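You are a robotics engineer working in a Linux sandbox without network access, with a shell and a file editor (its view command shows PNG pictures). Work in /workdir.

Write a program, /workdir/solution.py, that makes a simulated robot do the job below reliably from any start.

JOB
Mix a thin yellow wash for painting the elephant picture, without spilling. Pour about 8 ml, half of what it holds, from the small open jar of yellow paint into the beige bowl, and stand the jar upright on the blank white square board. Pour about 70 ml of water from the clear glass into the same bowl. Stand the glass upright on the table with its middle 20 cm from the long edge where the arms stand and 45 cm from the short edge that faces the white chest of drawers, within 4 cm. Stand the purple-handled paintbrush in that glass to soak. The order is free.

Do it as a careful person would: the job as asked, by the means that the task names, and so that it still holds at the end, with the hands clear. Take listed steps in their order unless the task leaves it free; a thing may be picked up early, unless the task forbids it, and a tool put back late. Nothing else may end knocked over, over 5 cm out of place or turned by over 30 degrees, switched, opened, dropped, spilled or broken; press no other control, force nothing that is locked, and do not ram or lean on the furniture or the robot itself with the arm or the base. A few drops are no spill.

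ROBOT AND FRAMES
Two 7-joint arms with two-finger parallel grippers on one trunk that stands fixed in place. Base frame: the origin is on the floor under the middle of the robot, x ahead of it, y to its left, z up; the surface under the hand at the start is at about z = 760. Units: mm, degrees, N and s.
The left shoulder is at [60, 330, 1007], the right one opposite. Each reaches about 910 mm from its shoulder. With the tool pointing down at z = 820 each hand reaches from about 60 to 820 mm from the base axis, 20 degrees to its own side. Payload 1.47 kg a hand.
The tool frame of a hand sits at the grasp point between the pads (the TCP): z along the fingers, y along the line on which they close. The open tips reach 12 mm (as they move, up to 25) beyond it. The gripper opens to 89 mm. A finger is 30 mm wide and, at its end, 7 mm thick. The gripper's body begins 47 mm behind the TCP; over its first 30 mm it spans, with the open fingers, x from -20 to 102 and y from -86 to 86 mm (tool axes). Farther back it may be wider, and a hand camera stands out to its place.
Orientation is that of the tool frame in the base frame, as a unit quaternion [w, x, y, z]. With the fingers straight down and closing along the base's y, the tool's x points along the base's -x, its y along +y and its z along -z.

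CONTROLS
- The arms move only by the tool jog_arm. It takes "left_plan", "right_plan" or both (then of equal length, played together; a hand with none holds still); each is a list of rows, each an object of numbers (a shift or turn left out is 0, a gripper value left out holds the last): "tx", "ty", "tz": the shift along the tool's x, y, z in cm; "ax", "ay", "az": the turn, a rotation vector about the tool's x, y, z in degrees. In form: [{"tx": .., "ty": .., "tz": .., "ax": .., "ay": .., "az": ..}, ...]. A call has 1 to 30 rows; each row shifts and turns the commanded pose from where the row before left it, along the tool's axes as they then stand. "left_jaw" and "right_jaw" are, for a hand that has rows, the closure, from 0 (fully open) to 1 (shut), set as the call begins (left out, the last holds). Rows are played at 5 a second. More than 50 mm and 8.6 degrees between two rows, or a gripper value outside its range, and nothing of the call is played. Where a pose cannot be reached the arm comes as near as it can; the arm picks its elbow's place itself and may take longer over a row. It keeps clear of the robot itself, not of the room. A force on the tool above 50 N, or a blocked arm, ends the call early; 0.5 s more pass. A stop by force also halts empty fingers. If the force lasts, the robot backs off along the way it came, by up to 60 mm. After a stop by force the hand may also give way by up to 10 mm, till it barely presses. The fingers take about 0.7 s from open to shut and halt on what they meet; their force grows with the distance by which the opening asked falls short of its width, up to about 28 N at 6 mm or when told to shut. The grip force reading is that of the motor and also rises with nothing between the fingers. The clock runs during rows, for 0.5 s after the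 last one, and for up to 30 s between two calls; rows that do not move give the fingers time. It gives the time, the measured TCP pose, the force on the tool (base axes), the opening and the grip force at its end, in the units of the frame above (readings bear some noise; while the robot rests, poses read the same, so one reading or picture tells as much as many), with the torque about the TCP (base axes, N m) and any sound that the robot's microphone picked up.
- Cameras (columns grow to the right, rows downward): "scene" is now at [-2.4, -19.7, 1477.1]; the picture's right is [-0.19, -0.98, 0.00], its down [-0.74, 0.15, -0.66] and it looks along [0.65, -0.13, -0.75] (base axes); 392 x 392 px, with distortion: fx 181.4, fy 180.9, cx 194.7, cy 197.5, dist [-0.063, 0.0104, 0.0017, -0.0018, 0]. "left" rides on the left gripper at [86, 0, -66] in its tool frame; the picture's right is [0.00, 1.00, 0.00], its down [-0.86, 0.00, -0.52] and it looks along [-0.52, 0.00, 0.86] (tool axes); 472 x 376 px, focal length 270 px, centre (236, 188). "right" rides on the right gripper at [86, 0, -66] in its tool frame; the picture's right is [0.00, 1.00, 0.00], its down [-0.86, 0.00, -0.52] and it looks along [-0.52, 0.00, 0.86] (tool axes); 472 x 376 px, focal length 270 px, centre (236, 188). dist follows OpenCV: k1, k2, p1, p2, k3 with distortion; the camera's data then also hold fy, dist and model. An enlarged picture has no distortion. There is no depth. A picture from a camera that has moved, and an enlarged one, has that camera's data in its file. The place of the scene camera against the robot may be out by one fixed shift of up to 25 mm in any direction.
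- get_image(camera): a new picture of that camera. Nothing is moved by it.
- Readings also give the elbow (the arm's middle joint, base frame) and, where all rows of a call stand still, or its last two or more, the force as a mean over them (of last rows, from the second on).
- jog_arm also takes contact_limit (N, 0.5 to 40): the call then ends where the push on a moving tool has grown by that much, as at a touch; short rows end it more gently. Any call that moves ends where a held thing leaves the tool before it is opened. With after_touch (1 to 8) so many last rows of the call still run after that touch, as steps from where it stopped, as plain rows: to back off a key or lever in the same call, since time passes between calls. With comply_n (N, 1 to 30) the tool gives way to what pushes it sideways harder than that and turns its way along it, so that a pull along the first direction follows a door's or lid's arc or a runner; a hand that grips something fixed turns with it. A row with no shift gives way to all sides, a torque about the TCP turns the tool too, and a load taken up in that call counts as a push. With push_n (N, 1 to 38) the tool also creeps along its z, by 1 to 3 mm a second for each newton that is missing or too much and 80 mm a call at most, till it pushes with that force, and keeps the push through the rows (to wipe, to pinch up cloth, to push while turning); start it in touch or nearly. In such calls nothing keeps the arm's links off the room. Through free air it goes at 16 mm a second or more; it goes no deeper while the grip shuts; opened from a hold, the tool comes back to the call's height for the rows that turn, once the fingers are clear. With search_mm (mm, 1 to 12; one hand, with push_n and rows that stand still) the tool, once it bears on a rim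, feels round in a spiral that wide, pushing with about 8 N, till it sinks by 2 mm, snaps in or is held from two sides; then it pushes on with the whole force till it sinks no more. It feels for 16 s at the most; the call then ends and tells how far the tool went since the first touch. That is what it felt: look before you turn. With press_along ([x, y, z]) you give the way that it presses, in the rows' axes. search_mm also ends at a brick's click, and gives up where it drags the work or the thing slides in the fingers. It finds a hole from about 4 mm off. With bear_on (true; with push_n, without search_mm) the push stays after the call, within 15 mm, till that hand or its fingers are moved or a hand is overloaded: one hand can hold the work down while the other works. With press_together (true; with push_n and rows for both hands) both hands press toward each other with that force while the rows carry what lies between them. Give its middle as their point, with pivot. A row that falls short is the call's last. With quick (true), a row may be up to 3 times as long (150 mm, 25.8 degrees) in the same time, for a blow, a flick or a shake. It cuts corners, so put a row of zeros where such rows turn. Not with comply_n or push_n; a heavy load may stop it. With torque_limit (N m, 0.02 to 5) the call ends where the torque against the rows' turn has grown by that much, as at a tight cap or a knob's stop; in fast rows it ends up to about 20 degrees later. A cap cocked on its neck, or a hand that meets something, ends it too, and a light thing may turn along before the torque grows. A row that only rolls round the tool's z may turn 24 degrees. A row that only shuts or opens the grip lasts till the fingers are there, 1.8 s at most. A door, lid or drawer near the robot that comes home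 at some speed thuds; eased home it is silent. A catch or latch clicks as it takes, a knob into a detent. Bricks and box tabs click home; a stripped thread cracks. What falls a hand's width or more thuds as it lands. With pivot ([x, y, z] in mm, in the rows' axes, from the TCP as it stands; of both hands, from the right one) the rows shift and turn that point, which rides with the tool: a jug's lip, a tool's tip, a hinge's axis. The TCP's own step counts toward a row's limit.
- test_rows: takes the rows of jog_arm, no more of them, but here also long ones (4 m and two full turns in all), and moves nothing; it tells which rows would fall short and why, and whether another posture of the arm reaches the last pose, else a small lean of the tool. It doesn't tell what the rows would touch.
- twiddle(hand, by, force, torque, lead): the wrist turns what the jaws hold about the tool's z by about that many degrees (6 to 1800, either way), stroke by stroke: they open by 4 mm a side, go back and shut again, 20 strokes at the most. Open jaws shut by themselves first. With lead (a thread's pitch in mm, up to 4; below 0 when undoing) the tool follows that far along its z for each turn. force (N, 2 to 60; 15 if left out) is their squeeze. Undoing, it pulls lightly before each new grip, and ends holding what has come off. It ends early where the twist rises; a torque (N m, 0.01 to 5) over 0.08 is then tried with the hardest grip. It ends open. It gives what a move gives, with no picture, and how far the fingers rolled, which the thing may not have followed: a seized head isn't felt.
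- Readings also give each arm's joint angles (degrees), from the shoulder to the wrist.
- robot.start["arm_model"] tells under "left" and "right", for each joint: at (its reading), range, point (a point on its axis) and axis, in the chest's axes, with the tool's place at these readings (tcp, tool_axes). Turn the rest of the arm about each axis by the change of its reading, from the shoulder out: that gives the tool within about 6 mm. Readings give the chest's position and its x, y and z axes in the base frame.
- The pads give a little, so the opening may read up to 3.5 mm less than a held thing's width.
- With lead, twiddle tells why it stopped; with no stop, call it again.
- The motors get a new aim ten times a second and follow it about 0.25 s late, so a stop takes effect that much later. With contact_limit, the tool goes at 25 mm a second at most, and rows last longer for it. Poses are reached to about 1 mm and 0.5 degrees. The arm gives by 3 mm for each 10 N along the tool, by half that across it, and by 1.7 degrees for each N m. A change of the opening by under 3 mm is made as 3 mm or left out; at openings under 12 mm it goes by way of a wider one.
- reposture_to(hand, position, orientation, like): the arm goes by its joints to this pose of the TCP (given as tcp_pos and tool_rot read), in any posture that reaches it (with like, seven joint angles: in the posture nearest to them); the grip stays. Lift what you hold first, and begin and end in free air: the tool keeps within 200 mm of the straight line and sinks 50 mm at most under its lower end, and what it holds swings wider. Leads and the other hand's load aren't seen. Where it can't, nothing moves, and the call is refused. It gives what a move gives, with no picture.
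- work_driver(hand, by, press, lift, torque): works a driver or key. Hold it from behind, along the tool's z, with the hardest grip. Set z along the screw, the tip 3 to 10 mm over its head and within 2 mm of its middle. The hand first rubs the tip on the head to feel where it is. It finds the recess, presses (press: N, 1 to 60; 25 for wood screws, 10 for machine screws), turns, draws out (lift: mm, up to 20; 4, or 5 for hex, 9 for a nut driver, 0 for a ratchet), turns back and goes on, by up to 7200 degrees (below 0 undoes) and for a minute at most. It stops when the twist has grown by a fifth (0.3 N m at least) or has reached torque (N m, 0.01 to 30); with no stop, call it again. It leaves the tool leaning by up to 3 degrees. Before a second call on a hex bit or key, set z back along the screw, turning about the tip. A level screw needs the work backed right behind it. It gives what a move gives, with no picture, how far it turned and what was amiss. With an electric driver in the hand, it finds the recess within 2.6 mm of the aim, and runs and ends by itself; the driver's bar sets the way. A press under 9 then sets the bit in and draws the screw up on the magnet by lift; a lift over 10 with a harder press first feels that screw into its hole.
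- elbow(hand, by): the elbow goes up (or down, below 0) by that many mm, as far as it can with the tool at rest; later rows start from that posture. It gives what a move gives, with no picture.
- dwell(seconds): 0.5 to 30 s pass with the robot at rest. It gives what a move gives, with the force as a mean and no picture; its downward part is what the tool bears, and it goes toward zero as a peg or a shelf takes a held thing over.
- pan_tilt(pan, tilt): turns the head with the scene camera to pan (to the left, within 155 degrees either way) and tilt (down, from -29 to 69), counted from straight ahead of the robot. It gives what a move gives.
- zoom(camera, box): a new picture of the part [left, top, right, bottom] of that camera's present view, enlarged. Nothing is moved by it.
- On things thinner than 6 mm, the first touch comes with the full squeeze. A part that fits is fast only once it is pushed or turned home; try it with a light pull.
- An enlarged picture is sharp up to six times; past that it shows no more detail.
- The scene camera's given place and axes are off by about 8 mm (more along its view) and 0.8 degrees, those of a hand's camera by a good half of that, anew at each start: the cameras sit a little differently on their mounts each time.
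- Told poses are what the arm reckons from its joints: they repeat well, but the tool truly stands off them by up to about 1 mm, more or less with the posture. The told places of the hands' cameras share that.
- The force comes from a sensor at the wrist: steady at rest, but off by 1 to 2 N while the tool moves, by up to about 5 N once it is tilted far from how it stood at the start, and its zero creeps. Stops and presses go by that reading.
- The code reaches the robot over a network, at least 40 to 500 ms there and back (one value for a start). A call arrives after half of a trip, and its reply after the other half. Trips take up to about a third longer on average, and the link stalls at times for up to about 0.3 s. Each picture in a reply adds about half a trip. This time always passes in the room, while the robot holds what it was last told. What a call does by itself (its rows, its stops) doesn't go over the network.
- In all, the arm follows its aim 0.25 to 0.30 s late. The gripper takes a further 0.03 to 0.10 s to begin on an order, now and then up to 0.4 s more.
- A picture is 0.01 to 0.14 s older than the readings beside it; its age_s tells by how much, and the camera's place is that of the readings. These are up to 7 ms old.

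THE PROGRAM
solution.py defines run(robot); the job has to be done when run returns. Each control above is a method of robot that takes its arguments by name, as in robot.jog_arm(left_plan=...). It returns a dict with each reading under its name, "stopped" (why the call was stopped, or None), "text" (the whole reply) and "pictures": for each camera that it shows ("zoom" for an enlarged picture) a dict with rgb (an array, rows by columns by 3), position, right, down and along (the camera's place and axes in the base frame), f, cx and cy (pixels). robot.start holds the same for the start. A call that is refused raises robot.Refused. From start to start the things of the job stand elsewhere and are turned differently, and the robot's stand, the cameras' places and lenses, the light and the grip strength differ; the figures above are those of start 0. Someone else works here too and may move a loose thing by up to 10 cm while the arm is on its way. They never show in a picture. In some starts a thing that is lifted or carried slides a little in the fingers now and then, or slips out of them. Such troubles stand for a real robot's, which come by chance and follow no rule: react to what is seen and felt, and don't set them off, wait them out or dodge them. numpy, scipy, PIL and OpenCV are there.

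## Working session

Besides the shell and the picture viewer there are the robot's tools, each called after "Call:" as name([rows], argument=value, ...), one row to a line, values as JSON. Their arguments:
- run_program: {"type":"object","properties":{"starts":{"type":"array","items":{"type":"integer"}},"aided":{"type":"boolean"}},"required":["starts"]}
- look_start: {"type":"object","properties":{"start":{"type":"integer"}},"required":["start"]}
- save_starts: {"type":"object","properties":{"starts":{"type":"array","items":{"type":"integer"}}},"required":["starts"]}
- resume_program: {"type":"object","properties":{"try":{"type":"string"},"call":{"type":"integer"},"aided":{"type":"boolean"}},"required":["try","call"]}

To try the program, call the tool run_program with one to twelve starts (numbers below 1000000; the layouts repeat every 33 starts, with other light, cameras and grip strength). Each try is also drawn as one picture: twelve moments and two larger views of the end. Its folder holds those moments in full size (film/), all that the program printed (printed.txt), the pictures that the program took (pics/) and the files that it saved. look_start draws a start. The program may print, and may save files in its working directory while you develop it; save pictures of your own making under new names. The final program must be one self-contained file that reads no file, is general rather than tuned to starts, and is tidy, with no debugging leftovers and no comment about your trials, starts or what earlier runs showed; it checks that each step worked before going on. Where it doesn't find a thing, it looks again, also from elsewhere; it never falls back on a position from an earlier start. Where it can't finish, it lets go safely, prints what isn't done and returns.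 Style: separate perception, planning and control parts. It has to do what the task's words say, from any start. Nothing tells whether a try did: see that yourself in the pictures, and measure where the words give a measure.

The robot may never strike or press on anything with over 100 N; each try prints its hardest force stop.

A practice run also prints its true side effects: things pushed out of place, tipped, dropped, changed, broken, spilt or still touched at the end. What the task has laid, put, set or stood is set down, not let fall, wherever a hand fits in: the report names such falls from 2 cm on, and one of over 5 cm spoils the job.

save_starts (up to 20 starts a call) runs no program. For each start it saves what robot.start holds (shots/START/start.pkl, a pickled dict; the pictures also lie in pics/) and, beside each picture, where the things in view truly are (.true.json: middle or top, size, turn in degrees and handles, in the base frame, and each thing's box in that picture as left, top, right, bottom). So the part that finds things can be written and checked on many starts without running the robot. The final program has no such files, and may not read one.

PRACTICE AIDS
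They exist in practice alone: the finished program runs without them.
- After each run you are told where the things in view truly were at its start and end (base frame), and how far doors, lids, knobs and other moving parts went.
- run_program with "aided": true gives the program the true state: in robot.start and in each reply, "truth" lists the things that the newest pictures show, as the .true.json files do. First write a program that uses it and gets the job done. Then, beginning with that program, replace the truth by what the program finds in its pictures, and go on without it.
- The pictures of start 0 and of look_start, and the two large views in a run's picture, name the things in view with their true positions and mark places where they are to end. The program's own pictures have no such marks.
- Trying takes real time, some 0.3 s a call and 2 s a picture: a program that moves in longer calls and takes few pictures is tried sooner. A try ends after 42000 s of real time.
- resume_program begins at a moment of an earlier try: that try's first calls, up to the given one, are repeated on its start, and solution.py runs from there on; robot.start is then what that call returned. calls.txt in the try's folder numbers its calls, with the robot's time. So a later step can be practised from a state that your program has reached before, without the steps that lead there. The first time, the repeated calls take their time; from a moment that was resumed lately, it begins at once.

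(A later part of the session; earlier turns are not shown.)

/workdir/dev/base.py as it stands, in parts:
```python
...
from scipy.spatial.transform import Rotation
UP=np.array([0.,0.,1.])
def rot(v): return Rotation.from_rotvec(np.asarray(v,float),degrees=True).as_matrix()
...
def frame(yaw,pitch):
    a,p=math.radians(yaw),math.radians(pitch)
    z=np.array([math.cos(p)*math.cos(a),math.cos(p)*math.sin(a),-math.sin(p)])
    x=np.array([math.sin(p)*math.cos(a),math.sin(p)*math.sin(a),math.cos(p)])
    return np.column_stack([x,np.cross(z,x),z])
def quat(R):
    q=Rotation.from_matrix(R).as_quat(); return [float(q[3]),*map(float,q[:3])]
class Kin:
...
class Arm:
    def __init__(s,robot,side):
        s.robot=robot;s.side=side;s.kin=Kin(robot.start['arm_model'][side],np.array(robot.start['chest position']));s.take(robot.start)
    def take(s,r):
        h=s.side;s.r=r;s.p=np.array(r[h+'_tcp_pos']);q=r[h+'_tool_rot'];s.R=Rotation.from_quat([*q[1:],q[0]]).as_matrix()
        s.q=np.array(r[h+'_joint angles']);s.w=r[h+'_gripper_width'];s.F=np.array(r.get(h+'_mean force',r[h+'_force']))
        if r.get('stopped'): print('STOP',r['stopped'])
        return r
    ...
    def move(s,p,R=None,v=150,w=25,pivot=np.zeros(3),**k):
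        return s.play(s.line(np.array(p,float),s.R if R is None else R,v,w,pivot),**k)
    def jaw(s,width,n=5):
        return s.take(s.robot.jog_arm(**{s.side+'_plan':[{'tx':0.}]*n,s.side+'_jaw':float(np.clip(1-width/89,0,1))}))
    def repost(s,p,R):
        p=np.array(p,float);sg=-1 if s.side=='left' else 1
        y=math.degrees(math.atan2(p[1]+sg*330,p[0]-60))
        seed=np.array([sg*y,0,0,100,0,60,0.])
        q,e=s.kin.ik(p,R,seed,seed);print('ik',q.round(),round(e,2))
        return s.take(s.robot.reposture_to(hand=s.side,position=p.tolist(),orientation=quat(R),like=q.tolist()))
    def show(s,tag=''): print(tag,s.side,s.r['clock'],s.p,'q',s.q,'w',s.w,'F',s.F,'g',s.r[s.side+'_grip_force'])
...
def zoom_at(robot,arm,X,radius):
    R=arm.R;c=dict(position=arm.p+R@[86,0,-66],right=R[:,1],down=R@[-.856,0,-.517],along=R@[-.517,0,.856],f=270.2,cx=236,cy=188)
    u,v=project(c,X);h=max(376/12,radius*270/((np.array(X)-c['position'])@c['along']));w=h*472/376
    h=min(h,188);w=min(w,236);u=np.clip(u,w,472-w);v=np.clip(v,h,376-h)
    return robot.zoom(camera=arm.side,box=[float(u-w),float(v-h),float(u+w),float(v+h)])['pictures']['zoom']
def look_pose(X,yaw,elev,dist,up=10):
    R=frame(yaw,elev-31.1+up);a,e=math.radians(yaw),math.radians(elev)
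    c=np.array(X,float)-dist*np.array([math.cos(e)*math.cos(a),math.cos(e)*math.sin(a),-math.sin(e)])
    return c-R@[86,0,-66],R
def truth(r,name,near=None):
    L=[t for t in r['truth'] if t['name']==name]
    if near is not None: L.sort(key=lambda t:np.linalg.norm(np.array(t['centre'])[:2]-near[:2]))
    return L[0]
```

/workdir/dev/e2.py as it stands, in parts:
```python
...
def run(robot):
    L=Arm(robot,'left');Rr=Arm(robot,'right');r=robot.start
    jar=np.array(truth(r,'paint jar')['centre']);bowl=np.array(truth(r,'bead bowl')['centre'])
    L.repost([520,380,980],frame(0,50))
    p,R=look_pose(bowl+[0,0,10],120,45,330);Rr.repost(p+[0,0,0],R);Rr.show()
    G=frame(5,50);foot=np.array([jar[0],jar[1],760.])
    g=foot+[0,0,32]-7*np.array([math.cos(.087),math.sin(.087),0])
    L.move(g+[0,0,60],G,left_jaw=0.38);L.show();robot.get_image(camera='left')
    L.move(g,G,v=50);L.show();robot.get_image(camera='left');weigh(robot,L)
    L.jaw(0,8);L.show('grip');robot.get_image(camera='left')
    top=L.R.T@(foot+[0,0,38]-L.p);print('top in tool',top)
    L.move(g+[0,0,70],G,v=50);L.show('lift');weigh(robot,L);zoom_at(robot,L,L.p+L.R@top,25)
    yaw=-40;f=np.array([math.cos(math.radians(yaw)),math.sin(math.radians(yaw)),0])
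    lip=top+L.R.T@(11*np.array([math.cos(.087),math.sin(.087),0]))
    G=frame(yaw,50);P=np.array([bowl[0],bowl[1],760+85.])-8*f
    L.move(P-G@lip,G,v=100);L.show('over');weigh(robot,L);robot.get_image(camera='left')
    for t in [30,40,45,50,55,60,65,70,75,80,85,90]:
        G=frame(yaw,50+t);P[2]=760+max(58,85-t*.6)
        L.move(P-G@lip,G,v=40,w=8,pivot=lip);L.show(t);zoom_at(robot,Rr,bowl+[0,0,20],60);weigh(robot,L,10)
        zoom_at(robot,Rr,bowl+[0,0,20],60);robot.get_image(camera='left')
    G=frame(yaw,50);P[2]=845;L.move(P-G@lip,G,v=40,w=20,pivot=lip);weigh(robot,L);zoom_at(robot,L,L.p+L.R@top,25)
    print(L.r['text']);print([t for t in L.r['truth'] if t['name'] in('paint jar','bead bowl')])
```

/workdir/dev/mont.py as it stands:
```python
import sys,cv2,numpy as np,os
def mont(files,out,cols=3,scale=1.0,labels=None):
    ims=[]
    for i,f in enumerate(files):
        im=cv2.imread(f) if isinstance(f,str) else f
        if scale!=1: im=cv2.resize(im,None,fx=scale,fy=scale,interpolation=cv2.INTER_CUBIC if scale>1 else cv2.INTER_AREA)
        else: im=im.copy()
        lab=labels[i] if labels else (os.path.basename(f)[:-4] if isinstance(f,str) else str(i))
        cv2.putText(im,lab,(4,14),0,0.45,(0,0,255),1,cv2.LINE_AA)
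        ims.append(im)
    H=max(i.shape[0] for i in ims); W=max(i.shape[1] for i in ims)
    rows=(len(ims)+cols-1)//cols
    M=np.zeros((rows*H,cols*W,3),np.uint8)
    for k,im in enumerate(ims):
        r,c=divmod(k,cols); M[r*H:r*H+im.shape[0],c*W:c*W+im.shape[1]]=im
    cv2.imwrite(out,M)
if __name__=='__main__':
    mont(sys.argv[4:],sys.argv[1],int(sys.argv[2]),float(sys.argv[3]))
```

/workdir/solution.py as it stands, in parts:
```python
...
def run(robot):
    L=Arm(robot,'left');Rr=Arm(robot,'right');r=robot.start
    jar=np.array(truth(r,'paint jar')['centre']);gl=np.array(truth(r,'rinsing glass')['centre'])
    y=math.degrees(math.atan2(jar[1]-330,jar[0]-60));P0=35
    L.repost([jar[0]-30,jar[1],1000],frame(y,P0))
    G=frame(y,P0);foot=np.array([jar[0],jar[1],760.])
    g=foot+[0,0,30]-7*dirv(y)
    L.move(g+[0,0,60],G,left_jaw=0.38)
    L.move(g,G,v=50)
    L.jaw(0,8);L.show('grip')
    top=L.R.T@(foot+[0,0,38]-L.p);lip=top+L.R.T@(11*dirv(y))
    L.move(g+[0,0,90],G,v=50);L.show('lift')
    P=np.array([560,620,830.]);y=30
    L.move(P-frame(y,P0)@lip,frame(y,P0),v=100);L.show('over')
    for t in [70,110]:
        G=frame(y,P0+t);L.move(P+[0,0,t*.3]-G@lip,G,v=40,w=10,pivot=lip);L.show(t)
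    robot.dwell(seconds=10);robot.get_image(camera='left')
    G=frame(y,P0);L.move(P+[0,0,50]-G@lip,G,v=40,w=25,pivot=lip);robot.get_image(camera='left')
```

```bash
cd /workdir
cat > dev/e4.py <<'E'
def dirv(y): return np.array([math.cos(math.radians(y)),math.sin(math.radians(y)),0])
def azim(A,X): return math.degrees(math.atan2(X[1]-(330 if A.side=='left' else -330),X[0]-60))
def pitch_of(A):
    return math.degrees(math.atan2(-A.R[2,2],A.R[2,0]))
def run(robot):
    L=Arm(robot,'left');Rr=Arm(robot,'right');r=robot.start
    jar=np.array(truth(r,'paint jar')['centre']);bowl=np.array(truth(r,'bead bowl')['centre'])
    Rr.repost([350,-450,1050],frame(-20,59))
    y=azim(L,jar);P0=35
    L.repost([jar[0]-30,jar[1],950],frame(y,P0))
    G=frame(y,P0);foot=np.array([jar[0],jar[1],760.])
    g=foot+[0,0,33]-7*dirv(y)
    L.move(g+[0,0,60],G,left_jaw=0.45)
    L.move(g,G,v=50)
    L.jaw(0,8);L.show('grip')
    top=L.R.T@(foot+[0,0,38]-L.p);lip=top+L.R.T@(11*dirv(y));p0=pitch_of(L)
    L.move(g+[0,0,90],G,v=50);L.show('lift');zoom_at(robot,L,L.p+L.R@top,22)
    y=azim(L,bowl);Q=np.array([60,330,900.])+520*dirv(y)
    L.move(Q,frame(y,P0),v=100);L.show('way')
    P=np.array([bowl[0],bowl[1],825.])-4*dirv(y)
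    G=frame(y,p0+55);L.move(P-G@lip,G,v=60,w=20);L.show('over')
    for t in range(66,98,2):
        G=frame(y,p0+t);L.move(P-G@lip,G,v=40,w=4,pivot=lip);L.take(robot.dwell(seconds=5));print(t,round(pitch_of(L)-p0,1),L.p+L.R@lip-P,L.q)
        robot.zoom(camera='left',box=[86,60,386,376])
    G=frame(y,p0+50);L.move(P+[0,0,40]-G@lip,G,v=40,w=25,pivot=lip)
    L.move([450,450,1000],frame(15,P0));zoom_at(robot,L,L.p+L.R@top,22)
    p,R=look_pose(bowl,azim(Rr,bowl),89,250);Rr.repost(p,R);zoom_at(robot,Rr,bowl,65)
    p,R=look_pose(bowl,azim(Rr,bowl),62,250);Rr.move(p,R);zoom_at(robot,Rr,bowl,65)
E
cat dev/base.py dev/e4.py > solution.py
```

```text
(no output)
```

Call:
run_program(starts=[5], aided=true)

```text
start 5: the program ran to its end; ended at 166 s after 65 calls; force stops 0; side effects: yellow jar is still touched; picture: runs/007_start5/film.png
truly, at the start (base frame, mm): paint jar middle [668.0, 388.0, 779.0], turned 144.0 degrees; bead bowl middle [369.0, 64.0, 781.0], turned -44.0 degrees; blank board middle [394.0, 440.0, 762.0], turned -67.0 degrees; rinsing glass middle [867.0, -183.0, 803.0], turned -145.0 degrees; craft table top top [620.0, 150.0, 760.0], turned -90.0 degrees; flat paintbrush middle [568.0, 46.0, 767.0], turned 45.0 degrees; marker cap middle [593.0, 285.0, 766.0], turned 75.0 degrees; stick-on mirror middle [541.0, 425.0, 762.0], turned -90.0 degrees; stick-on mirror middle [568.0, 431.0, 762.0], turned -90.0 degrees; eraser middle [520.0, -150.0, 766.0], turned -65.0 degrees; backing card middle [550.0, 450.0, 760.0], turned -78.0 degrees; stick-on mirror middle [532.0, 469.0, 762.0], turned -90.0 degrees; marker pen middle [644.0, 272.0, 766.0], turned 75.0 degrees; elephant picture middle [631.0, 129.0, 762.0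], turned -107.0 degrees; stick-on mirror middle [559.0, 474.0, 762.0], turned -90.0 degrees; tape roll middle [530.0, -37.0, 763.0], turned 96.0 degrees
truly, at the end (base frame, mm): paint jar middle [457.0, 451.0, 986.0], turned 152.0 degrees; bead bowl middle [369.0, 64.0, 781.0], turned -44.0 degrees; blank board middle [394.0, 440.0, 762.0], turned -67.0 degrees; rinsing glass middle [867.0, -183.0, 803.0], turned -145.0 degrees; craft table top top [620.0, 150.0, 760.0], turned -90.0 degrees; flat paintbrush middle [568.0, 46.0, 767.0], turned 45.0 degrees; stick-on mirror middle [532.0, 469.0, 762.0], turned -90.0 degrees; stick-on mirror middle [541.0, 425.0, 762.0], turned -90.0 degrees; backing card middle [550.0, 450.0, 760.0], turned -78.0 degrees; stick-on mirror middle [559.0, 474.0, 762.0], turned -90.0 degrees; stick-on mirror middle [568.0, 431.0, 762.0], turned -90.0 degrees; tape roll middle [530.0, -37.0, 763.0], turned 96.0 degrees; eraser middle [520.0, -150.0, 766.0], turned -65.0 degrees; marker cap middle [593.0, 285.0, 766.0], turned 75.0 degrees; marker pen middle [644.0, 272.0, 766.0], turned 75.0 degrees; pencil middle [634.0, -42.0, 763.0], turned -14.0 degrees
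ik [-23. -60.  -1. 159.   1.  50.  -4.] 0.0
ik [ -6.   9.   0. 141.  -1. -25.   1.] 0.0
grip left 14.0 [661.1 387.  793.7] q [ -4.9  39.7  -0.5 131.2   0.  -45.8   0.9] w 31.2 F [-0.43 -0.07 -0.18] g 27.8
lift left 17.6 [660.5 387.1 883.6] q [ -4.8  23.2  -0.8 136.   -0.5 -34.1   0.4] w 31.2 F [-0.4  0.2 -1.1] g 27.9
way left 26.2 [454.5  -8.8 899.9] q [ 21.7  11.   20.2 153.5   4.  -39.1  -5.8] w 31.2 F [-0.5  0.  -0.9] g 27.9
over left 31.2 [355.   75.3 837.7] q [ 64.5  -2.9 -23.8 143.6  -1.8  39.4   1.4] w 31.2 F [-0.3  0.1 -0.9] g 28.6
66 66.0 [-0.00977426 -0.4694075  -0.26515515] [ 64.    5.1 -23.4 132.5   2.4  54.   -1.8]
68 68.0 [-0.53925711  0.00723781  0.05989378] [ 63.7   6.5 -23.3 130.6   3.2  56.6  -2.5]
70 69.9 [ 0.62204762  0.42266179 -0.10164831] [ 63.5   8.2 -23.2 128.3   3.4  59.3  -2.7]
72 71.9 [-0.02424045 -0.05216978 -0.04403516] [ 63.4   9.9 -23.  126.2   3.7  61.9  -2.8]
74 74.0 [-0.45397736 -0.39907591  0.1125324 ] [ 62.7  11.6 -22.8 124.    4.8  64.7  -4.3]
76 76.2 [ 0.22241293 -0.04337338 -0.41383196] [ 62.5  13.5 -22.6 121.7   5.   67.3  -3.9]
78 77.8 [-0.32431297  0.49452539  0.24603605] [ 65.1  15.1 -25.5 119.9   6.   69.7  -4.9]
80 80.0 [ 0.34359682 -0.35925622  0.25727876] [ 64.4  17.2 -25.3 117.3   6.7  72.5  -5.6]
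82 82.0 [ 0.00154963 -0.05481046 -0.49572322] [ 63.8  19.  -24.9 115.1   7.2  75.1  -6.4]
84 84.2 [-0.51458966  0.3708437   0.0611215 ] [ 63.5  20.7 -24.7 113.    7.1  77.6  -6.3]
86 85.9 [ 0.16833292 -0.3035676   0.39038195] [ 63.   22.6 -24.5 110.6   7.5  80.2  -6.1]
88 87.8 [-0.09754324 -0.05795128  0.01217438] [ 62.3  24.2 -24.2 108.6   7.9  82.4  -7.2]
90 90.3 [-0.10874588  0.05775041 -0.08891029] [ 61.7  26.6 -23.9 105.7   8.2  85.7  -7. ]
92 92.0 [-0.51850121  0.16634298 -0.00122193] [ 61.2  28.1 -23.6 103.9   8.3  87.7  -7.3]
94 93.8 [ 0.14047638 -0.04464683  0.58584086] [ 60.4  30.  -23.3 101.4   8.7  90.2  -7.9]
96 95.9 [ 0.26167795  0.39827253 -0.60965635] [ 60.   31.9 -23.   99.1   8.6  92.6  -7.7]
ik [ 52. -16.  -0. 147.   0.  27.   0.] 0.0
```

```bash
cd /workdir; python3 - <<'E'
import sys,glob,cv2; sys.path.insert(0,'dev')
from mont import mont
z=sorted(glob.glob('runs/007_start5/pics/*zoom.png'));print(len(z))
mont([cv2.imread(f)[60:376,110:360] for f in z[1:17]],'dev/v.png',6,1.0,labels=[str(t) for t in range(66,98,2)])
mont([z[0]]+z[17:],'dev/w.png',4,0.85)
E
```

```text
20
```

View /workdir/dev/v.png

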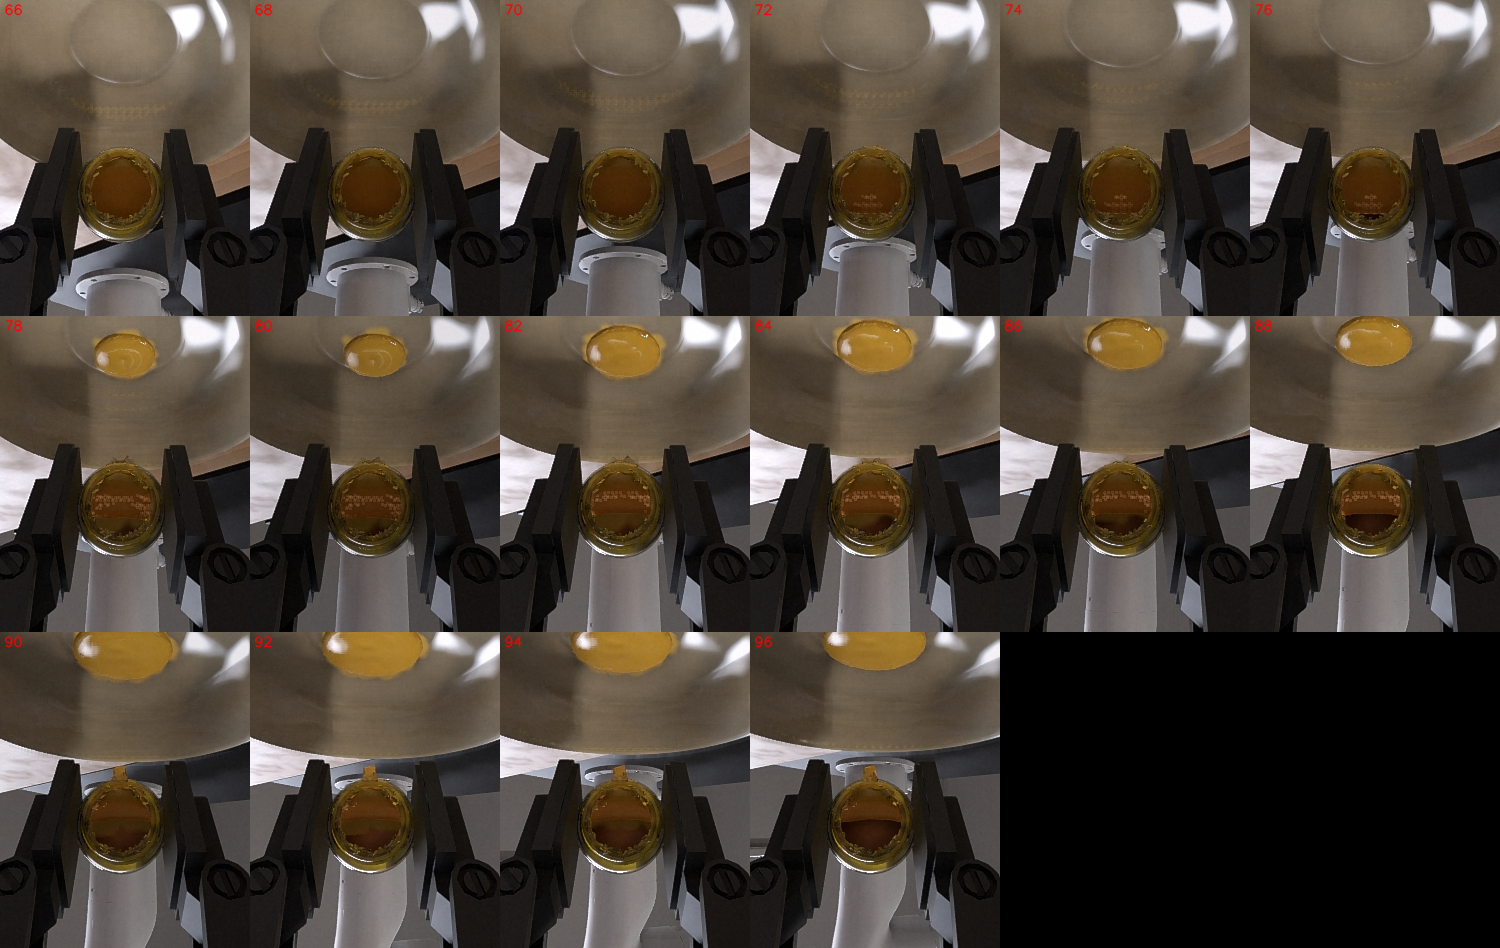

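View /workdir/dev/w.png

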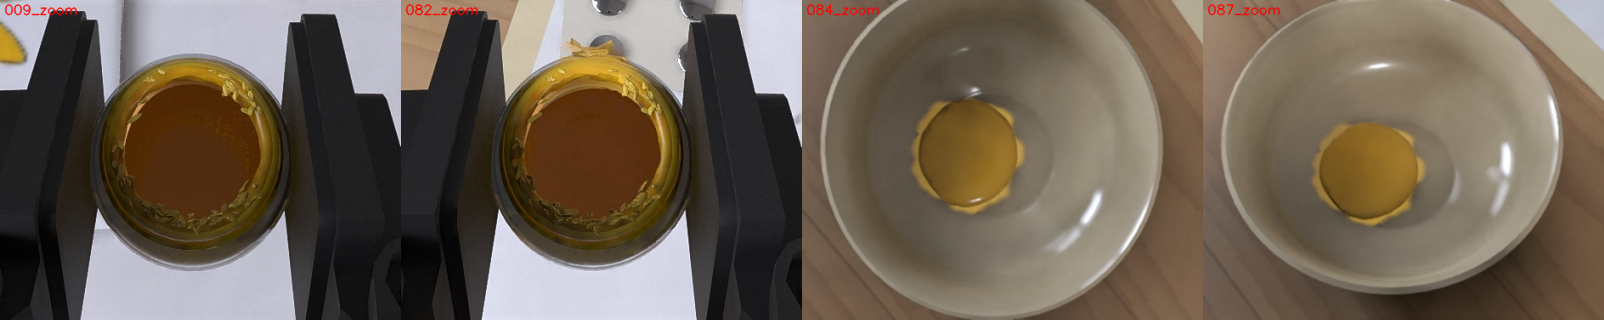

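```bash
cd /workdir; cat >> dev/base.py <<'E'
def dirv(y): return np.array([math.cos(math.radians(y)),math.sin(math.radians(y)),0])
def azim(A,X): return math.degrees(math.atan2(X[1]-(330 if A.side=='left' else -330),X[0]-60))
def pitch_of(A): return math.degrees(math.atan2(-A.R[2,2],A.R[2,0]))
E
cat > dev/e5.py <<'E'
def run(robot):
    L=Arm(robot,'left');Rr=Arm(robot,'right');r=robot.start
    jar=np.array(truth(r,'paint jar')['centre']);bowl=np.array(truth(r,'bead bowl')['centre'])
    p,R=look_pose(bowl+[0,0,20],205,180-42,330,up=-8)
    Rr.take(robot.reposture_to(hand='right',position=p.tolist(),orientation=quat(R)));Rr.show()
    y=azim(L,jar);P0=35
    L.repost([jar[0]-30,jar[1],950],frame(y,P0))
    G=frame(y,P0);foot=np.array([jar[0],jar[1],760.])
    g=foot+[0,0,33]-7*dirv(y)
    L.move(g+[0,0,60],G,left_jaw=0.45)
    L.move(g,G,v=50)
    L.jaw(0,8);L.show('grip')
    top=L.R.T@(foot+[0,0,38]-L.p);lip=top+L.R.T@(11*dirv(y));p0=pitch_of(L)
    L.move(g+[0,0,90],G,v=50);L.show('lift')
    y=azim(L,bowl);Q=np.array([60,330,900.])+520*dirv(y)
    L.move(Q,frame(y,P0),v=100);L.show('way')
    P=np.array([bowl[0],bowl[1],850.])-2*dirv(y)
    G=frame(y,p0+65);L.move(P-G@lip,G,v=60,w=20);L.show('over')
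    print('top',top.tolist(),'lip',lip.tolist(),p0)
    zoom_at(robot,Rr,bowl+[0,0,25],65)
    G=frame(y,p0+100);L.move(P-G@lip,G,v=40,w=25,pivot=lip);L.show('tilt')
    for t in [0,.5,.5,.5,1,1,1,2,2,2,4,4,8,8,16,16,30]:
        if t: L.take(robot.dwell(seconds=t))
        print(L.r['clock'],end=' ')
        zoom_at(robot,Rr,bowl+[0,0,25],65)
    robot.get_image(camera='left')
    G=frame(y,p0+50);L.move(P-G@lip,G,v=40,w=25,pivot=lip)
    L.move([450,450,1000],frame(15,P0));zoom_at(robot,Rr,bowl+[0,0,25],65)
    robot.dwell(seconds=30);zoom_at(robot,Rr,bowl+[0,0,25],65)
E
cat dev/base.py dev/e5.py > solution.py
```

```text
(no output)
```

Call:
run_program(starts=[5], aided=true)

```text
start 5: the program ran to its end; ended at 181 s after 50 calls; force stops 0; side effects: yellow jar tipped; spilled 3 ml or g; something was spilt; picture: runs/008_start5/film.png
truly, at the start (base frame, mm): paint jar middle [668.0, 388.0, 779.0], turned 144.0 degrees; bead bowl middle [369.0, 64.0, 781.0], turned -44.0 degrees; blank board middle [394.0, 440.0, 762.0], turned -67.0 degrees; rinsing glass middle [867.0, -183.0, 803.0], turned -145.0 degrees; craft table top top [620.0, 150.0, 760.0], turned -90.0 degrees; flat paintbrush middle [568.0, 46.0, 767.0], turned 45.0 degrees; marker cap middle [593.0, 285.0, 766.0], turned 75.0 degrees; stick-on mirror middle [541.0, 425.0, 762.0], turned -90.0 degrees; stick-on mirror middle [568.0, 431.0, 762.0], turned -90.0 degrees; eraser middle [520.0, -150.0, 766.0], turned -65.0 degrees; backing card middle [550.0, 450.0, 760.0], turned -78.0 degrees; stick-on mirror middle [532.0, 469.0, 762.0], turned -90.0 degrees; marker pen middle [644.0, 272.0, 766.0], turned 75.0 degrees; elephant picture middle [631.0, 129.0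, 762.0], turned -107.0 degrees; stick-on mirror middle [559.0, 474.0, 762.0], turned -90.0 degrees; tape roll middle [530.0, -37.0, 763.0], turned 96.0 degrees
truly, at the end (base frame, mm): paint jar middle [691.0, 359.0, 776.0], turned -141.0 degrees; bead bowl middle [369.0, 64.0, 781.0], turned -44.0 degrees; blank board middle [394.0, 440.0, 762.0], turned -67.0 degrees; rinsing glass middle [867.0, -183.0, 803.0], turned -145.0 degrees; craft table top top [620.0, 150.0, 760.0], turned -90.0 degrees; flat paintbrush middle [568.0, 46.0, 767.0], turned 45.0 degrees; backing card middle [550.0, 450.0, 760.0], turned -78.0 degrees; marker cap middle [593.0, 285.0, 766.0], turned 75.0 degrees; marker pen middle [644.0, 272.0, 766.0], turned 75.0 degrees; tape roll middle [530.0, -37.0, 763.0], turned 96.0 degrees; flower picture middle [725.0, 495.0, 762.0], turned -84.0 degrees; eraser middle [520.0, -150.0, 766.0], turned -65.0 degrees; paint jar lid middle [779.0, 350.0, 795.0], turned -115.0 degrees; paint jar middle [779.0, 350.0, 779.0], turned -115.0 degrees; paint jar lid middle [672.0, 173.0, 770.0], turned -90.0 degrees; paint jar lid middle [788.0, 288.0, 795.0], turned -78.0 degrees
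truly, parts that move: dryer switch slides from 0 (shut) to 16 (open) mm: 0 at the start, 0 to 0 on the way, 0 at the end
 right 1.5 [232.7   1.1 969.9] q [  87.   -25.3  -19.3  141.2  -17.2   57.6 -127.2] w 88.8 F [0.4 0.5 0.1] g 0.1
ik [ -6.   9.   0. 141.  -1. -25.   1.] 0.0
grip left 12.0 [660.6 387.6 793.4] q [-5.900e+00  3.960e+01  5.000e-01  1.313e+02  1.000e-01 -4.580e+01
 -2.000e-01] w 31.2 F [-0.28  0.09 -0.47] g 27.8
STOP stopped in row 10 (left hand): the held thing left the tool; the commanded pose is now the measured one
lift left 14.5 [661.4 387.7 856.4] q [-5.900e+00  2.800e+01  5.000e-01  1.349e+02  1.000e-01 -3.780e+01
 -1.000e-01] w 0.0 F [-0.4  0.2 -0.6] g 22.1
way left 23.0 [454.   -9.5 899.5] q [ 21.1  10.9  21.2 153.3   4.9 -38.6  -6.1] w 0.0 F [-0.5  0.2 -0.4] g 22.0
over left 28.8 [358.6  73.2 864.4] q [ 73.1   1.4 -32.5 132.1   0.7  56.5  -0.6] w 0.0 F [-0.3  0.1 -0.5] g 22.0
top [8.015748069295348, 0.3376593918955613, 3.4225383890692074] lip [14.330032745464795, 0.3639306212351553, 12.429708802179011] 35.03201629547802
tilt left 32.0 [366.6  66.9 869.5] q [ 64.4  35.6 -29.9  92.4  10.9 101.8 -10.9] w 0.0 F [-0.2  0.4 -0.6] g 22.3
32.0 33.3 34.5 35.8 37.6 39.3 41.1 43.9 46.6 49.4 54.1 58.9 67.7 76.4 93.2 109.9 140.7
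```

```bash
cd /workdir
sed -i 's/^UP=np.array/np.set_printoptions(precision=1,suppress=True,linewidth=200)\nUP=np.array/' dev/base.py; cat dev/base.py dev/e5.py > solution.py
```

```text
(no output)
```

Call:
run_program(starts=[38], aided=true)

```text
start 38: the program ran to its end; ended at 186 s after 50 calls; force stops 0; side effects: yellow jar is still touched; picture: runs/009_start38/film.png
truly, at the start (base frame, mm): paint jar middle [668.0, 388.0, 779.0], turned 144.0 degrees; bead bowl middle [369.0, 64.0, 781.0], turned -44.0 degrees; blank board middle [394.0, 440.0, 762.0], turned -67.0 degrees; rinsing glass middle [867.0, -183.0, 803.0], turned -145.0 degrees; craft table top top [620.0, 150.0, 760.0], turned -90.0 degrees; flat paintbrush middle [568.0, 46.0, 767.0], turned 45.0 degrees; eraser middle [520.0, -150.0, 766.0], turned -65.0 degrees; tape roll middle [530.0, -37.0, 763.0], turned 96.0 degrees; stick-on mirror middle [532.0, 469.0, 762.0], turned -90.0 degrees
truly, at the end (base frame, mm): paint jar middle [455.0, 453.0, 987.0], turned 153.0 degrees; bead bowl middle [369.0, 64.0, 781.0], turned -44.0 degrees; blank board middle [394.0, 440.0, 762.0], turned -67.0 degrees; rinsing glass middle [867.0, -183.0, 803.0], turned -145.0 degrees; craft table top top [620.0, 150.0, 760.0], turned -90.0 degrees; flat paintbrush middle [568.0, 46.0, 767.0], turned 45.0 degrees; backing card middle [550.0, 450.0, 760.0], turned -78.0 degrees; marker cap middle [593.0, 285.0, 766.0], turned 75.0 degrees; marker pen middle [644.0, 272.0, 766.0], turned 75.0 degrees; tape roll middle [530.0, -37.0, 763.0], turned 96.0 degrees; flower picture middle [725.0, 495.0, 762.0], turned -84.0 degrees; eraser middle [520.0, -150.0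, 766.0], turned -65.0 degrees; paint jar lid middle [779.0, 350.0, 795.0], turned -115.0 degrees; paint jar middle [779.0, 350.0, 779.0], turned -115.0 degrees; paint jar lid middle [672.0, 173.0, 770.0], turned -90.0 degrees; paint jar lid middle [788.0, 288.0, 795.0], turned -78.0 degrees
truly, parts that move: dryer switch slides from 0 (shut) to 16 (open) mm: 0 at the start, 0 to 0 on the way, 0 at the end
 right 1.5 [232.9   1.1 969.7] q [  87.2  -25.1  -19.6  141.   -17.1   57.7 -127.5] w 88.8 F [-0.1  0.2  0.1] g 0.1
ik [ -6.   9.   0. 141.  -1. -25.   1.] 0.0
grip left 12.3 [661.1 388.4 792.7] q [ -4.7  40.1  -0.9 131.1  -0.1 -46.4   0.4] w 31.2 F [0.3 0.  0.3] g 28.3
lift left 16.0 [661.  387.3 883.5] q [ -4.9  23.4  -0.7 136.   -0.6 -34.5   0.8] w 31.2 F [ 0.1 -0.1 -0.5] g 27.6
way left 24.6 [453.6  -9.  899.7] q [ 22.2  11.1  20.4 153.5   5.6 -39.4  -6.4] w 31.2 F [-0.2  0.  -0.2] g 27.8
over left 30.5 [358.9  74.7 864.6] q [ 63.3   1.1 -23.  132.3   0.7  56.5  -0.9] w 31.2 F [ 0.   0.  -0.8] g 28.0
top [8.251444574557718, 1.0423833205164241, 2.5859426610252467] lip [14.521688987835141, 1.0703363874251592, 11.623821484278723] 34.75112339206695
tilt left 33.6 [366.8  67.6 868.2] q [ 58.7  33.8 -22.5  92.9   7.9 100.8  -7.9] w 31.2 F [ 0.   0.2 -0.8] g 27.8
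33.6 35.0 36.4 37.8 39.8 41.7 43.6 46.5 49.4 52.3 57.2 62.1 71.0 79.9 96.8 113.7 144.6
```

```bash
cd /workdir; python3 - <<'E'
import sys,glob,cv2; sys.path.insert(0,'dev')
from mont import mont
z=sorted(glob.glob('runs/009_start38/pics/*zoom.png'));print(len(z))
T='pre 33.6 35.0 36.4 37.8 39.8 41.7 43.6 46.5 49.4 52.3 57.2 62.1 71.0 79.9 96.8 113.7 144.6 after +30'.split()
mont([cv2.imread(f)[:,90:390] for f in z],'dev/v.png',7,0.75,labels=T)
E
```

```text
20
```

View /workdir/dev/v.png

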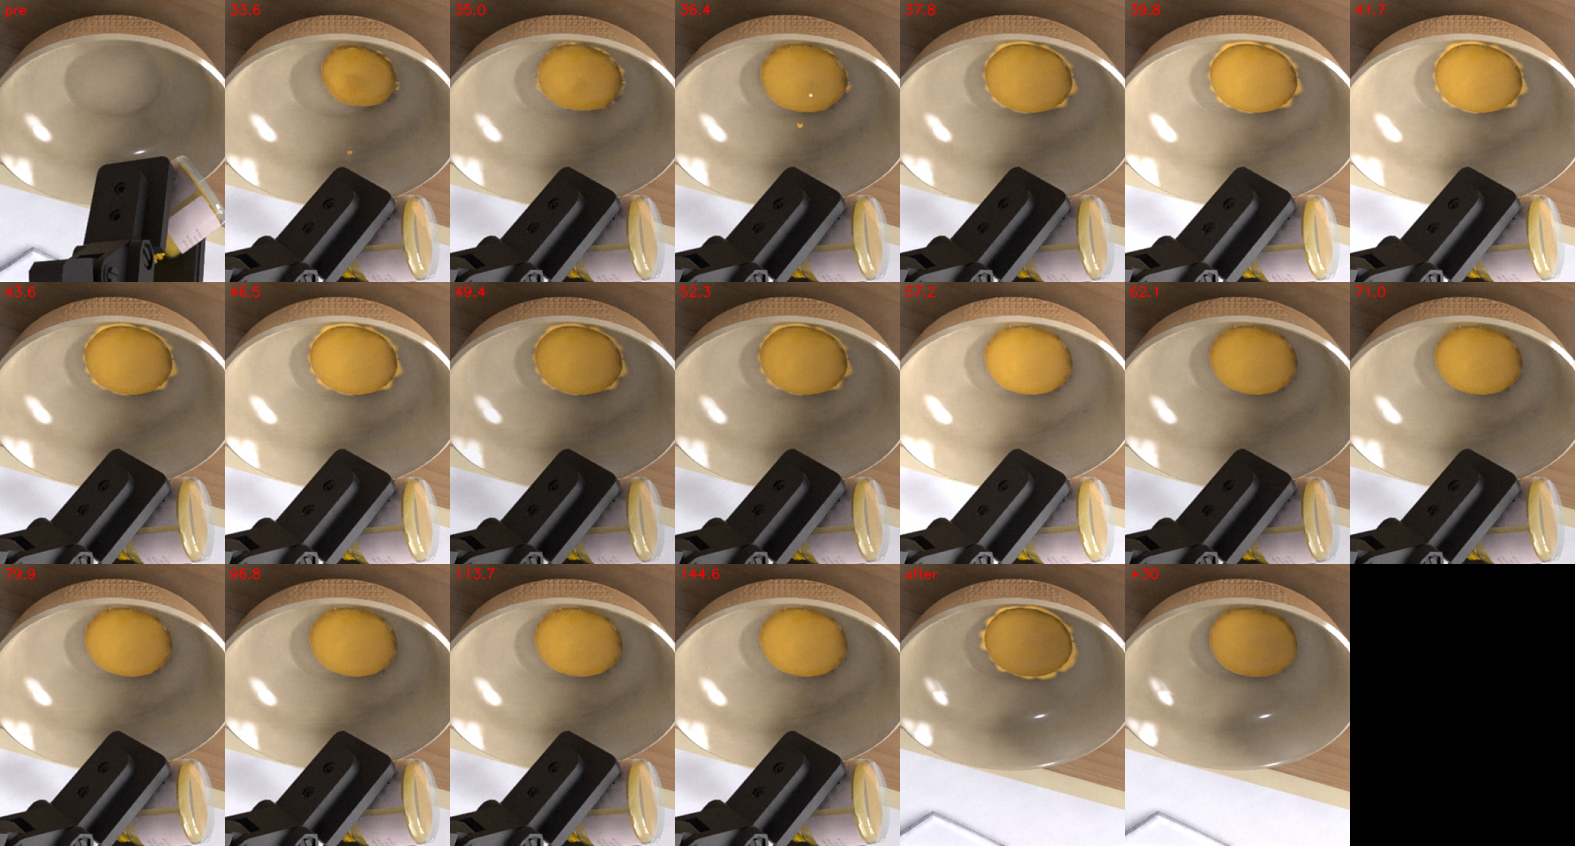

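```bash
cd /workdir; head -16 runs/009_start38/calls.txt; python3 - <<'E'
import re
s=open('dev/base.py').read()
s=s.replace("s.kin=Kin(robot.start['arm_model'][side],np.array(robot.start['chest position']));s.take(robot.start)","s.kin=Kin(robot.start['arm_model'][side],np.array(robot.start['chest position'])) if 'arm_model' in robot.start else None;s.take(robot.start if side+'_tcp_pos' in robot.start else robot.dwell(seconds=.5))")
open('dev/base.py','w').write(s)
E
cat > dev/e6.py <<'E'
def run(robot):
    print(list(robot.start.keys()))
    L=Arm(robot,'left');Rr=Arm(robot,'right')
    bowl=np.array([369,64,781.]);lip=np.array([14.52,1.07,11.62]);p0=34.75;y=azim(L,bowl)
    P=np.array([bowl[0],bowl[1],860.])-6*dirv(y)
    for t in list(range(72,100,1))+list(range(100,126,2)):
        G=frame(y,p0+t);L.move(P-G@lip,G,v=40,w=6,pivot=lip);L.take(robot.dwell(seconds=3));print(t,round(pitch_of(L)%360-p0,1),end='; ')
        zoom_at(robot,Rr,bowl+[0,0,-10],42)
    L.show()
E
cat dev/base.py dev/e6.py > solution.py
```

```text
1 1.5 s reposture_to
2 5.0 s reposture_to
3 6.9 s jog_arm
4 9.6 s jog_arm
5 12.3 s jog_arm
6 16.0 s jog_arm
7 22.7 s jog_arm
8 24.6 s jog_arm
9 30.5 s jog_arm
10 30.6 s zoom
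11 33.6 s jog_arm
12 33.8 s zoom
13 35.0 s dwell
14 35.2 s zoom
15 36.4 s dwell
16 36.6 s zoom
```

Call:
resume_program(try="009_start38", call=9)

```text
start 38: the program ran to its end; ended at 240 s after 123 calls; force stops 0; side effects: yellow jar tipped; yellow jar is still touched; picture: runs/010_start38/film.png
truly, at the start (base frame, mm): paint jar middle [668.0, 388.0, 779.0], turned 144.0 degrees; bead bowl middle [369.0, 64.0, 781.0], turned -44.0 degrees; blank board middle [394.0, 440.0, 762.0], turned -67.0 degrees; rinsing glass middle [867.0, -183.0, 803.0], turned -145.0 degrees; craft table top top [620.0, 150.0, 760.0], turned -90.0 degrees; flat paintbrush middle [568.0, 46.0, 767.0], turned 45.0 degrees; eraser middle [520.0, -150.0, 766.0], turned -65.0 degrees; tape roll middle [530.0, -37.0, 763.0], turned 96.0 degrees; stick-on mirror middle [532.0, 469.0, 762.0], turned -90.0 degrees
truly, at the end (base frame, mm): paint jar middle [357.0, 75.0, 880.0], turned 18.0 degrees; bead bowl middle [369.0, 64.0, 781.0], turned -44.0 degrees; blank board middle [394.0, 440.0, 762.0], turned -67.0 degrees; rinsing glass middle [867.0, -183.0, 803.0], turned -145.0 degrees; craft table top top [620.0, 150.0, 760.0], turned -90.0 degrees; flat paintbrush middle [568.0, 46.0, 767.0], turned 45.0 degrees; tape roll middle [530.0, -37.0, 763.0], turned 96.0 degrees; eraser middle [520.0, -150.0, 766.0], turned -65.0 degrees; elephant picture middle [631.0, 129.0, 762.0], turned -107.0 degrees; pencil middle [634.0, -42.0, 763.0], turned -14.0 degrees; marker cap middle [593.0, 285.0, 766.0], turned 75.0 degrees; mixing cup middle [650.0, -95.0, 776.0], turned -90.0 degrees; paint jar lid middle [672.0, 173.0, 770.0], turned -90.0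 degrees; marker pen middle [644.0, 272.0, 766.0], turned 75.0 degrees; stick-on mirror middle [541.0, 425.0, 762.0], turned -90.0 degrees; paint jar lid middle [788.0, 102.0, 795.0], turned -67.0 degrees
truly, parts that move: dryer switch slides from 0 (shut) to 16 (open) mm: 0 at the start, 0 to 0 on the way, 0 at the end
['stopped', 'text', 'clock', 'left_tcp_pos', 'left_tool_rot', 'left_force', 'left_wrist_torque', 'left_gripper_width', 'left_grip_force', 'left_joint angles', 'left_elbow', 'right_tcp_pos', 'right_tool_rot', 'right_force', 'right_wrist_torque', 'right_gripper_width', 'right_grip_force', 'right_joint angles', 'right_elbow', "left joints allow a turn about the tool's z of", 'chest position', 'chest axes', 'head pan, tilt', 'pictures', 'arm_model']
72 72.1; 73 73.0; 74 73.7; 75 75.1; 76 76.3; 77 76.8; 78 77.8; 79 79.2; 80 80.2; 81 80.6; 82 82.1; 83 82.9; 84 84.1; 85 84.9; 86 86.0; 87 87.0; 88 88.1; 89 88.8; 90 90.2; 91 91.0; 92 91.8; 93 92.9; 94 94.3; 95 95.1; 96 95.8; 97 96.7; 98 98.2; 99 98.9; 100 100.3; 102 101.6; 104 104.2; 106 106.2; 108 107.5; 110 110.1; 112 112.2; 114 113.9; 116 116.1; 118 118.1; 120 119.7; 122 122.4; 124 123.7;  left 240.2 [369.   65.4 877.6] q [ 51.3  56.5 -18.3  63.    7.6 130.9  -8.9] w 31.2 F [ 0.1 -0.3 -0.6] g 28.1
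```

```bash
cd /workdir; cat > dev/pics.py <<'E'
import json,cv2,numpy as np,glob
def load(f):
    d=json.load(open(f[:-4]+'.json'))
    for k in('position','right','down','along','dist'):
        if k in d: d[k]=np.array(d[k],float)
    d['rgb']=cv2.imread(f)[:,:,::-1].copy(); return d
def ortho(pic,c,half,z,res):
    g=np.arange(-half,half,res)+res/2
    X,Y=np.meshgrid(g,g); P=np.stack([c[0]-Y,c[1]-X,np.full_like(X,z)],-1)
    d=P-pic['position'];w=d@pic['along']
    u=pic['cx']+pic['f']*(d@pic['right'])/w-.5;v=pic['cy']+pic['f']*(d@pic['down'])/w-.5
    return cv2.remap(pic['rgb'],u.astype('f4'),v.astype('f4'),cv2.INTER_LINEAR)
E
python3 - <<'E'
import sys,glob,cv2,numpy as np; sys.path.insert(0,'dev')
from mont import mont
from pics import *
z=sorted(glob.glob('runs/010_start38/pics/*zoom.png'));T=list(range(72,100,1))+list(range(100,126,2));print(len(z),len(T))
ims=[]
for f,t in zip(z,T):
    o=ortho(load(f),(369,64),40,767,0.25);h=cv2.cvtColor(o,cv2.COLOR_RGB2HSV)
    m=cv2.morphologyEx((h[...,1]>140).astype('u1'),cv2.MORPH_OPEN,np.ones((5,5)))
    n,lab,st,ce=cv2.connectedComponentsWithStats(m);d=0
    k=[i for i in range(1,n) if np.hypot(*(ce[i]-160))<80]
    if k:
        i=max(k,key=lambda i:st[i,4]);c=max(cv2.findContours((lab==i).astype('u1'),0,1)[0],key=len)
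        mm=np.zeros_like(m);cv2.drawContours(mm,[c],0,1,-1)
        d=2*cv2.distanceTransform(mm,cv2.DIST_L2,0).max()*.25
    print(t,round(d,1),end='; ');ims.append(o[:,:,::-1])
mont(ims,'dev/v.png',11,0.44,labels=[str(t) for t in T])
E
```

```text
41 41
72 13.5; 73 17.3; 74 17.3; 75 17.3; 76 17.3; 77 16.8; 78 16.8; 79 27.0; 80 28.6; 81 29.3; 82 29.3; 83 29.3; 84 29.3; 85 29.1; 86 29.1; 87 33.2; 88 37.7; 89 38.1; 90 37.7; 91 37.7; 92 35.1; 93 35.2; 94 38.4; 95 39.5; 96 39.4; 97 39.4; 98 41.2; 99 39.6; 100 39.6; 102 41.7; 104 41.6; 106 41.6; 108 45.4; 110 46.1; 112 45.9; 114 45.3; 116 47.5; 118 47.5; 120 45.9; 122 46.0; 124 45.9; 
```

View /workdir/dev/v.png

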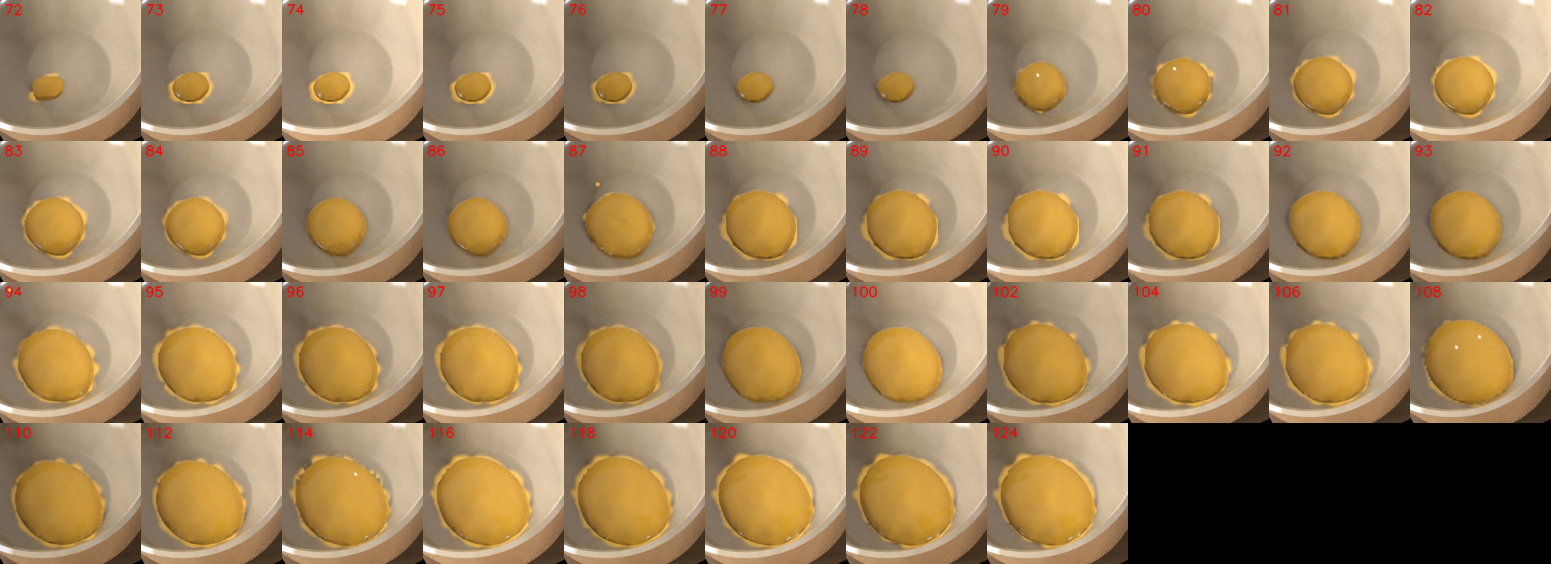

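```bash
cd /workdir; cat > dev/e7.py <<'E'
def run(robot):
    L=Arm(robot,'left')
    lip=np.array([14.52,1.07,11.62]);p0=34.75
    P=np.array([330,230,870.]);y=azim(L,P)
    G=frame(y,p0+63);L.move(P-G@lip,G,v=60,w=10)
    G=frame(y,p0+TILT);L.move(P+[0,0,max(0,TILT-110)*1.2]-G@lip,G,v=40,w=12,pivot=lip);L.take(robot.dwell(seconds=WAIT));print(round(pitch_of(L)%360-p0,1))
    G=frame(y,p0+55);L.move(P-G@lip,G,v=40,w=25,pivot=lip);zoom_at(robot,L,[330,230,760],50)
E
(echo "TILT=100;WAIT=5"; cat dev/base.py dev/e7.py) > solution.py
```

```text
(no output)
```

Call:
resume_program(try="009_start38", call=9)

```text
start 38: the program ran to its end; ended at 51 s after 5 calls; force stops 0; side effects: yellow jar tipped; spilled 6 ml or g; yellow jar is still touched; something was spilt; picture: runs/011_start38/film.png
truly, at the start (base frame, mm): paint jar middle [668.0, 388.0, 779.0], turned 144.0 degrees; bead bowl middle [369.0, 64.0, 781.0], turned -44.0 degrees; blank board middle [394.0, 440.0, 762.0], turned -67.0 degrees; rinsing glass middle [867.0, -183.0, 803.0], turned -145.0 degrees; craft table top top [620.0, 150.0, 760.0], turned -90.0 degrees; flat paintbrush middle [568.0, 46.0, 767.0], turned 45.0 degrees; eraser middle [520.0, -150.0, 766.0], turned -65.0 degrees; tape roll middle [530.0, -37.0, 763.0], turned 96.0 degrees; stick-on mirror middle [532.0, 469.0, 762.0], turned -90.0 degrees
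truly, at the end (base frame, mm): paint jar middle [309.0, 238.0, 869.0], turned 103.0 degrees; bead bowl middle [369.0, 64.0, 781.0], turned -44.0 degrees; blank board middle [394.0, 440.0, 762.0], turned -67.0 degrees; rinsing glass middle [867.0, -183.0, 803.0], turned -145.0 degrees; craft table top top [620.0, 150.0, 760.0], turned -90.0 degrees; flat paintbrush middle [568.0, 46.0, 767.0], turned 45.0 degrees; marker cap middle [593.0, 285.0, 766.0], turned 75.0 degrees; elephant picture middle [631.0, 129.0, 762.0], turned -107.0 degrees; marker pen middle [644.0, 272.0, 766.0], turned 75.0 degrees; tape roll middle [530.0, -37.0, 763.0], turned 96.0 degrees; paint jar lid middle [672.0, 173.0, 770.0], turned -90.0 degrees; eraser middle [520.0, -150.0, 766.0], turned -65.0 degrees; pencil middle [634.0, -42.0, 763.0], turned -14.0 degrees
99.7
```

```bash
cd /workdir; (echo "TILT=170;WAIT=25"; cat dev/base.py dev/e7.py) > solution.py
```

```text
(no output)
```

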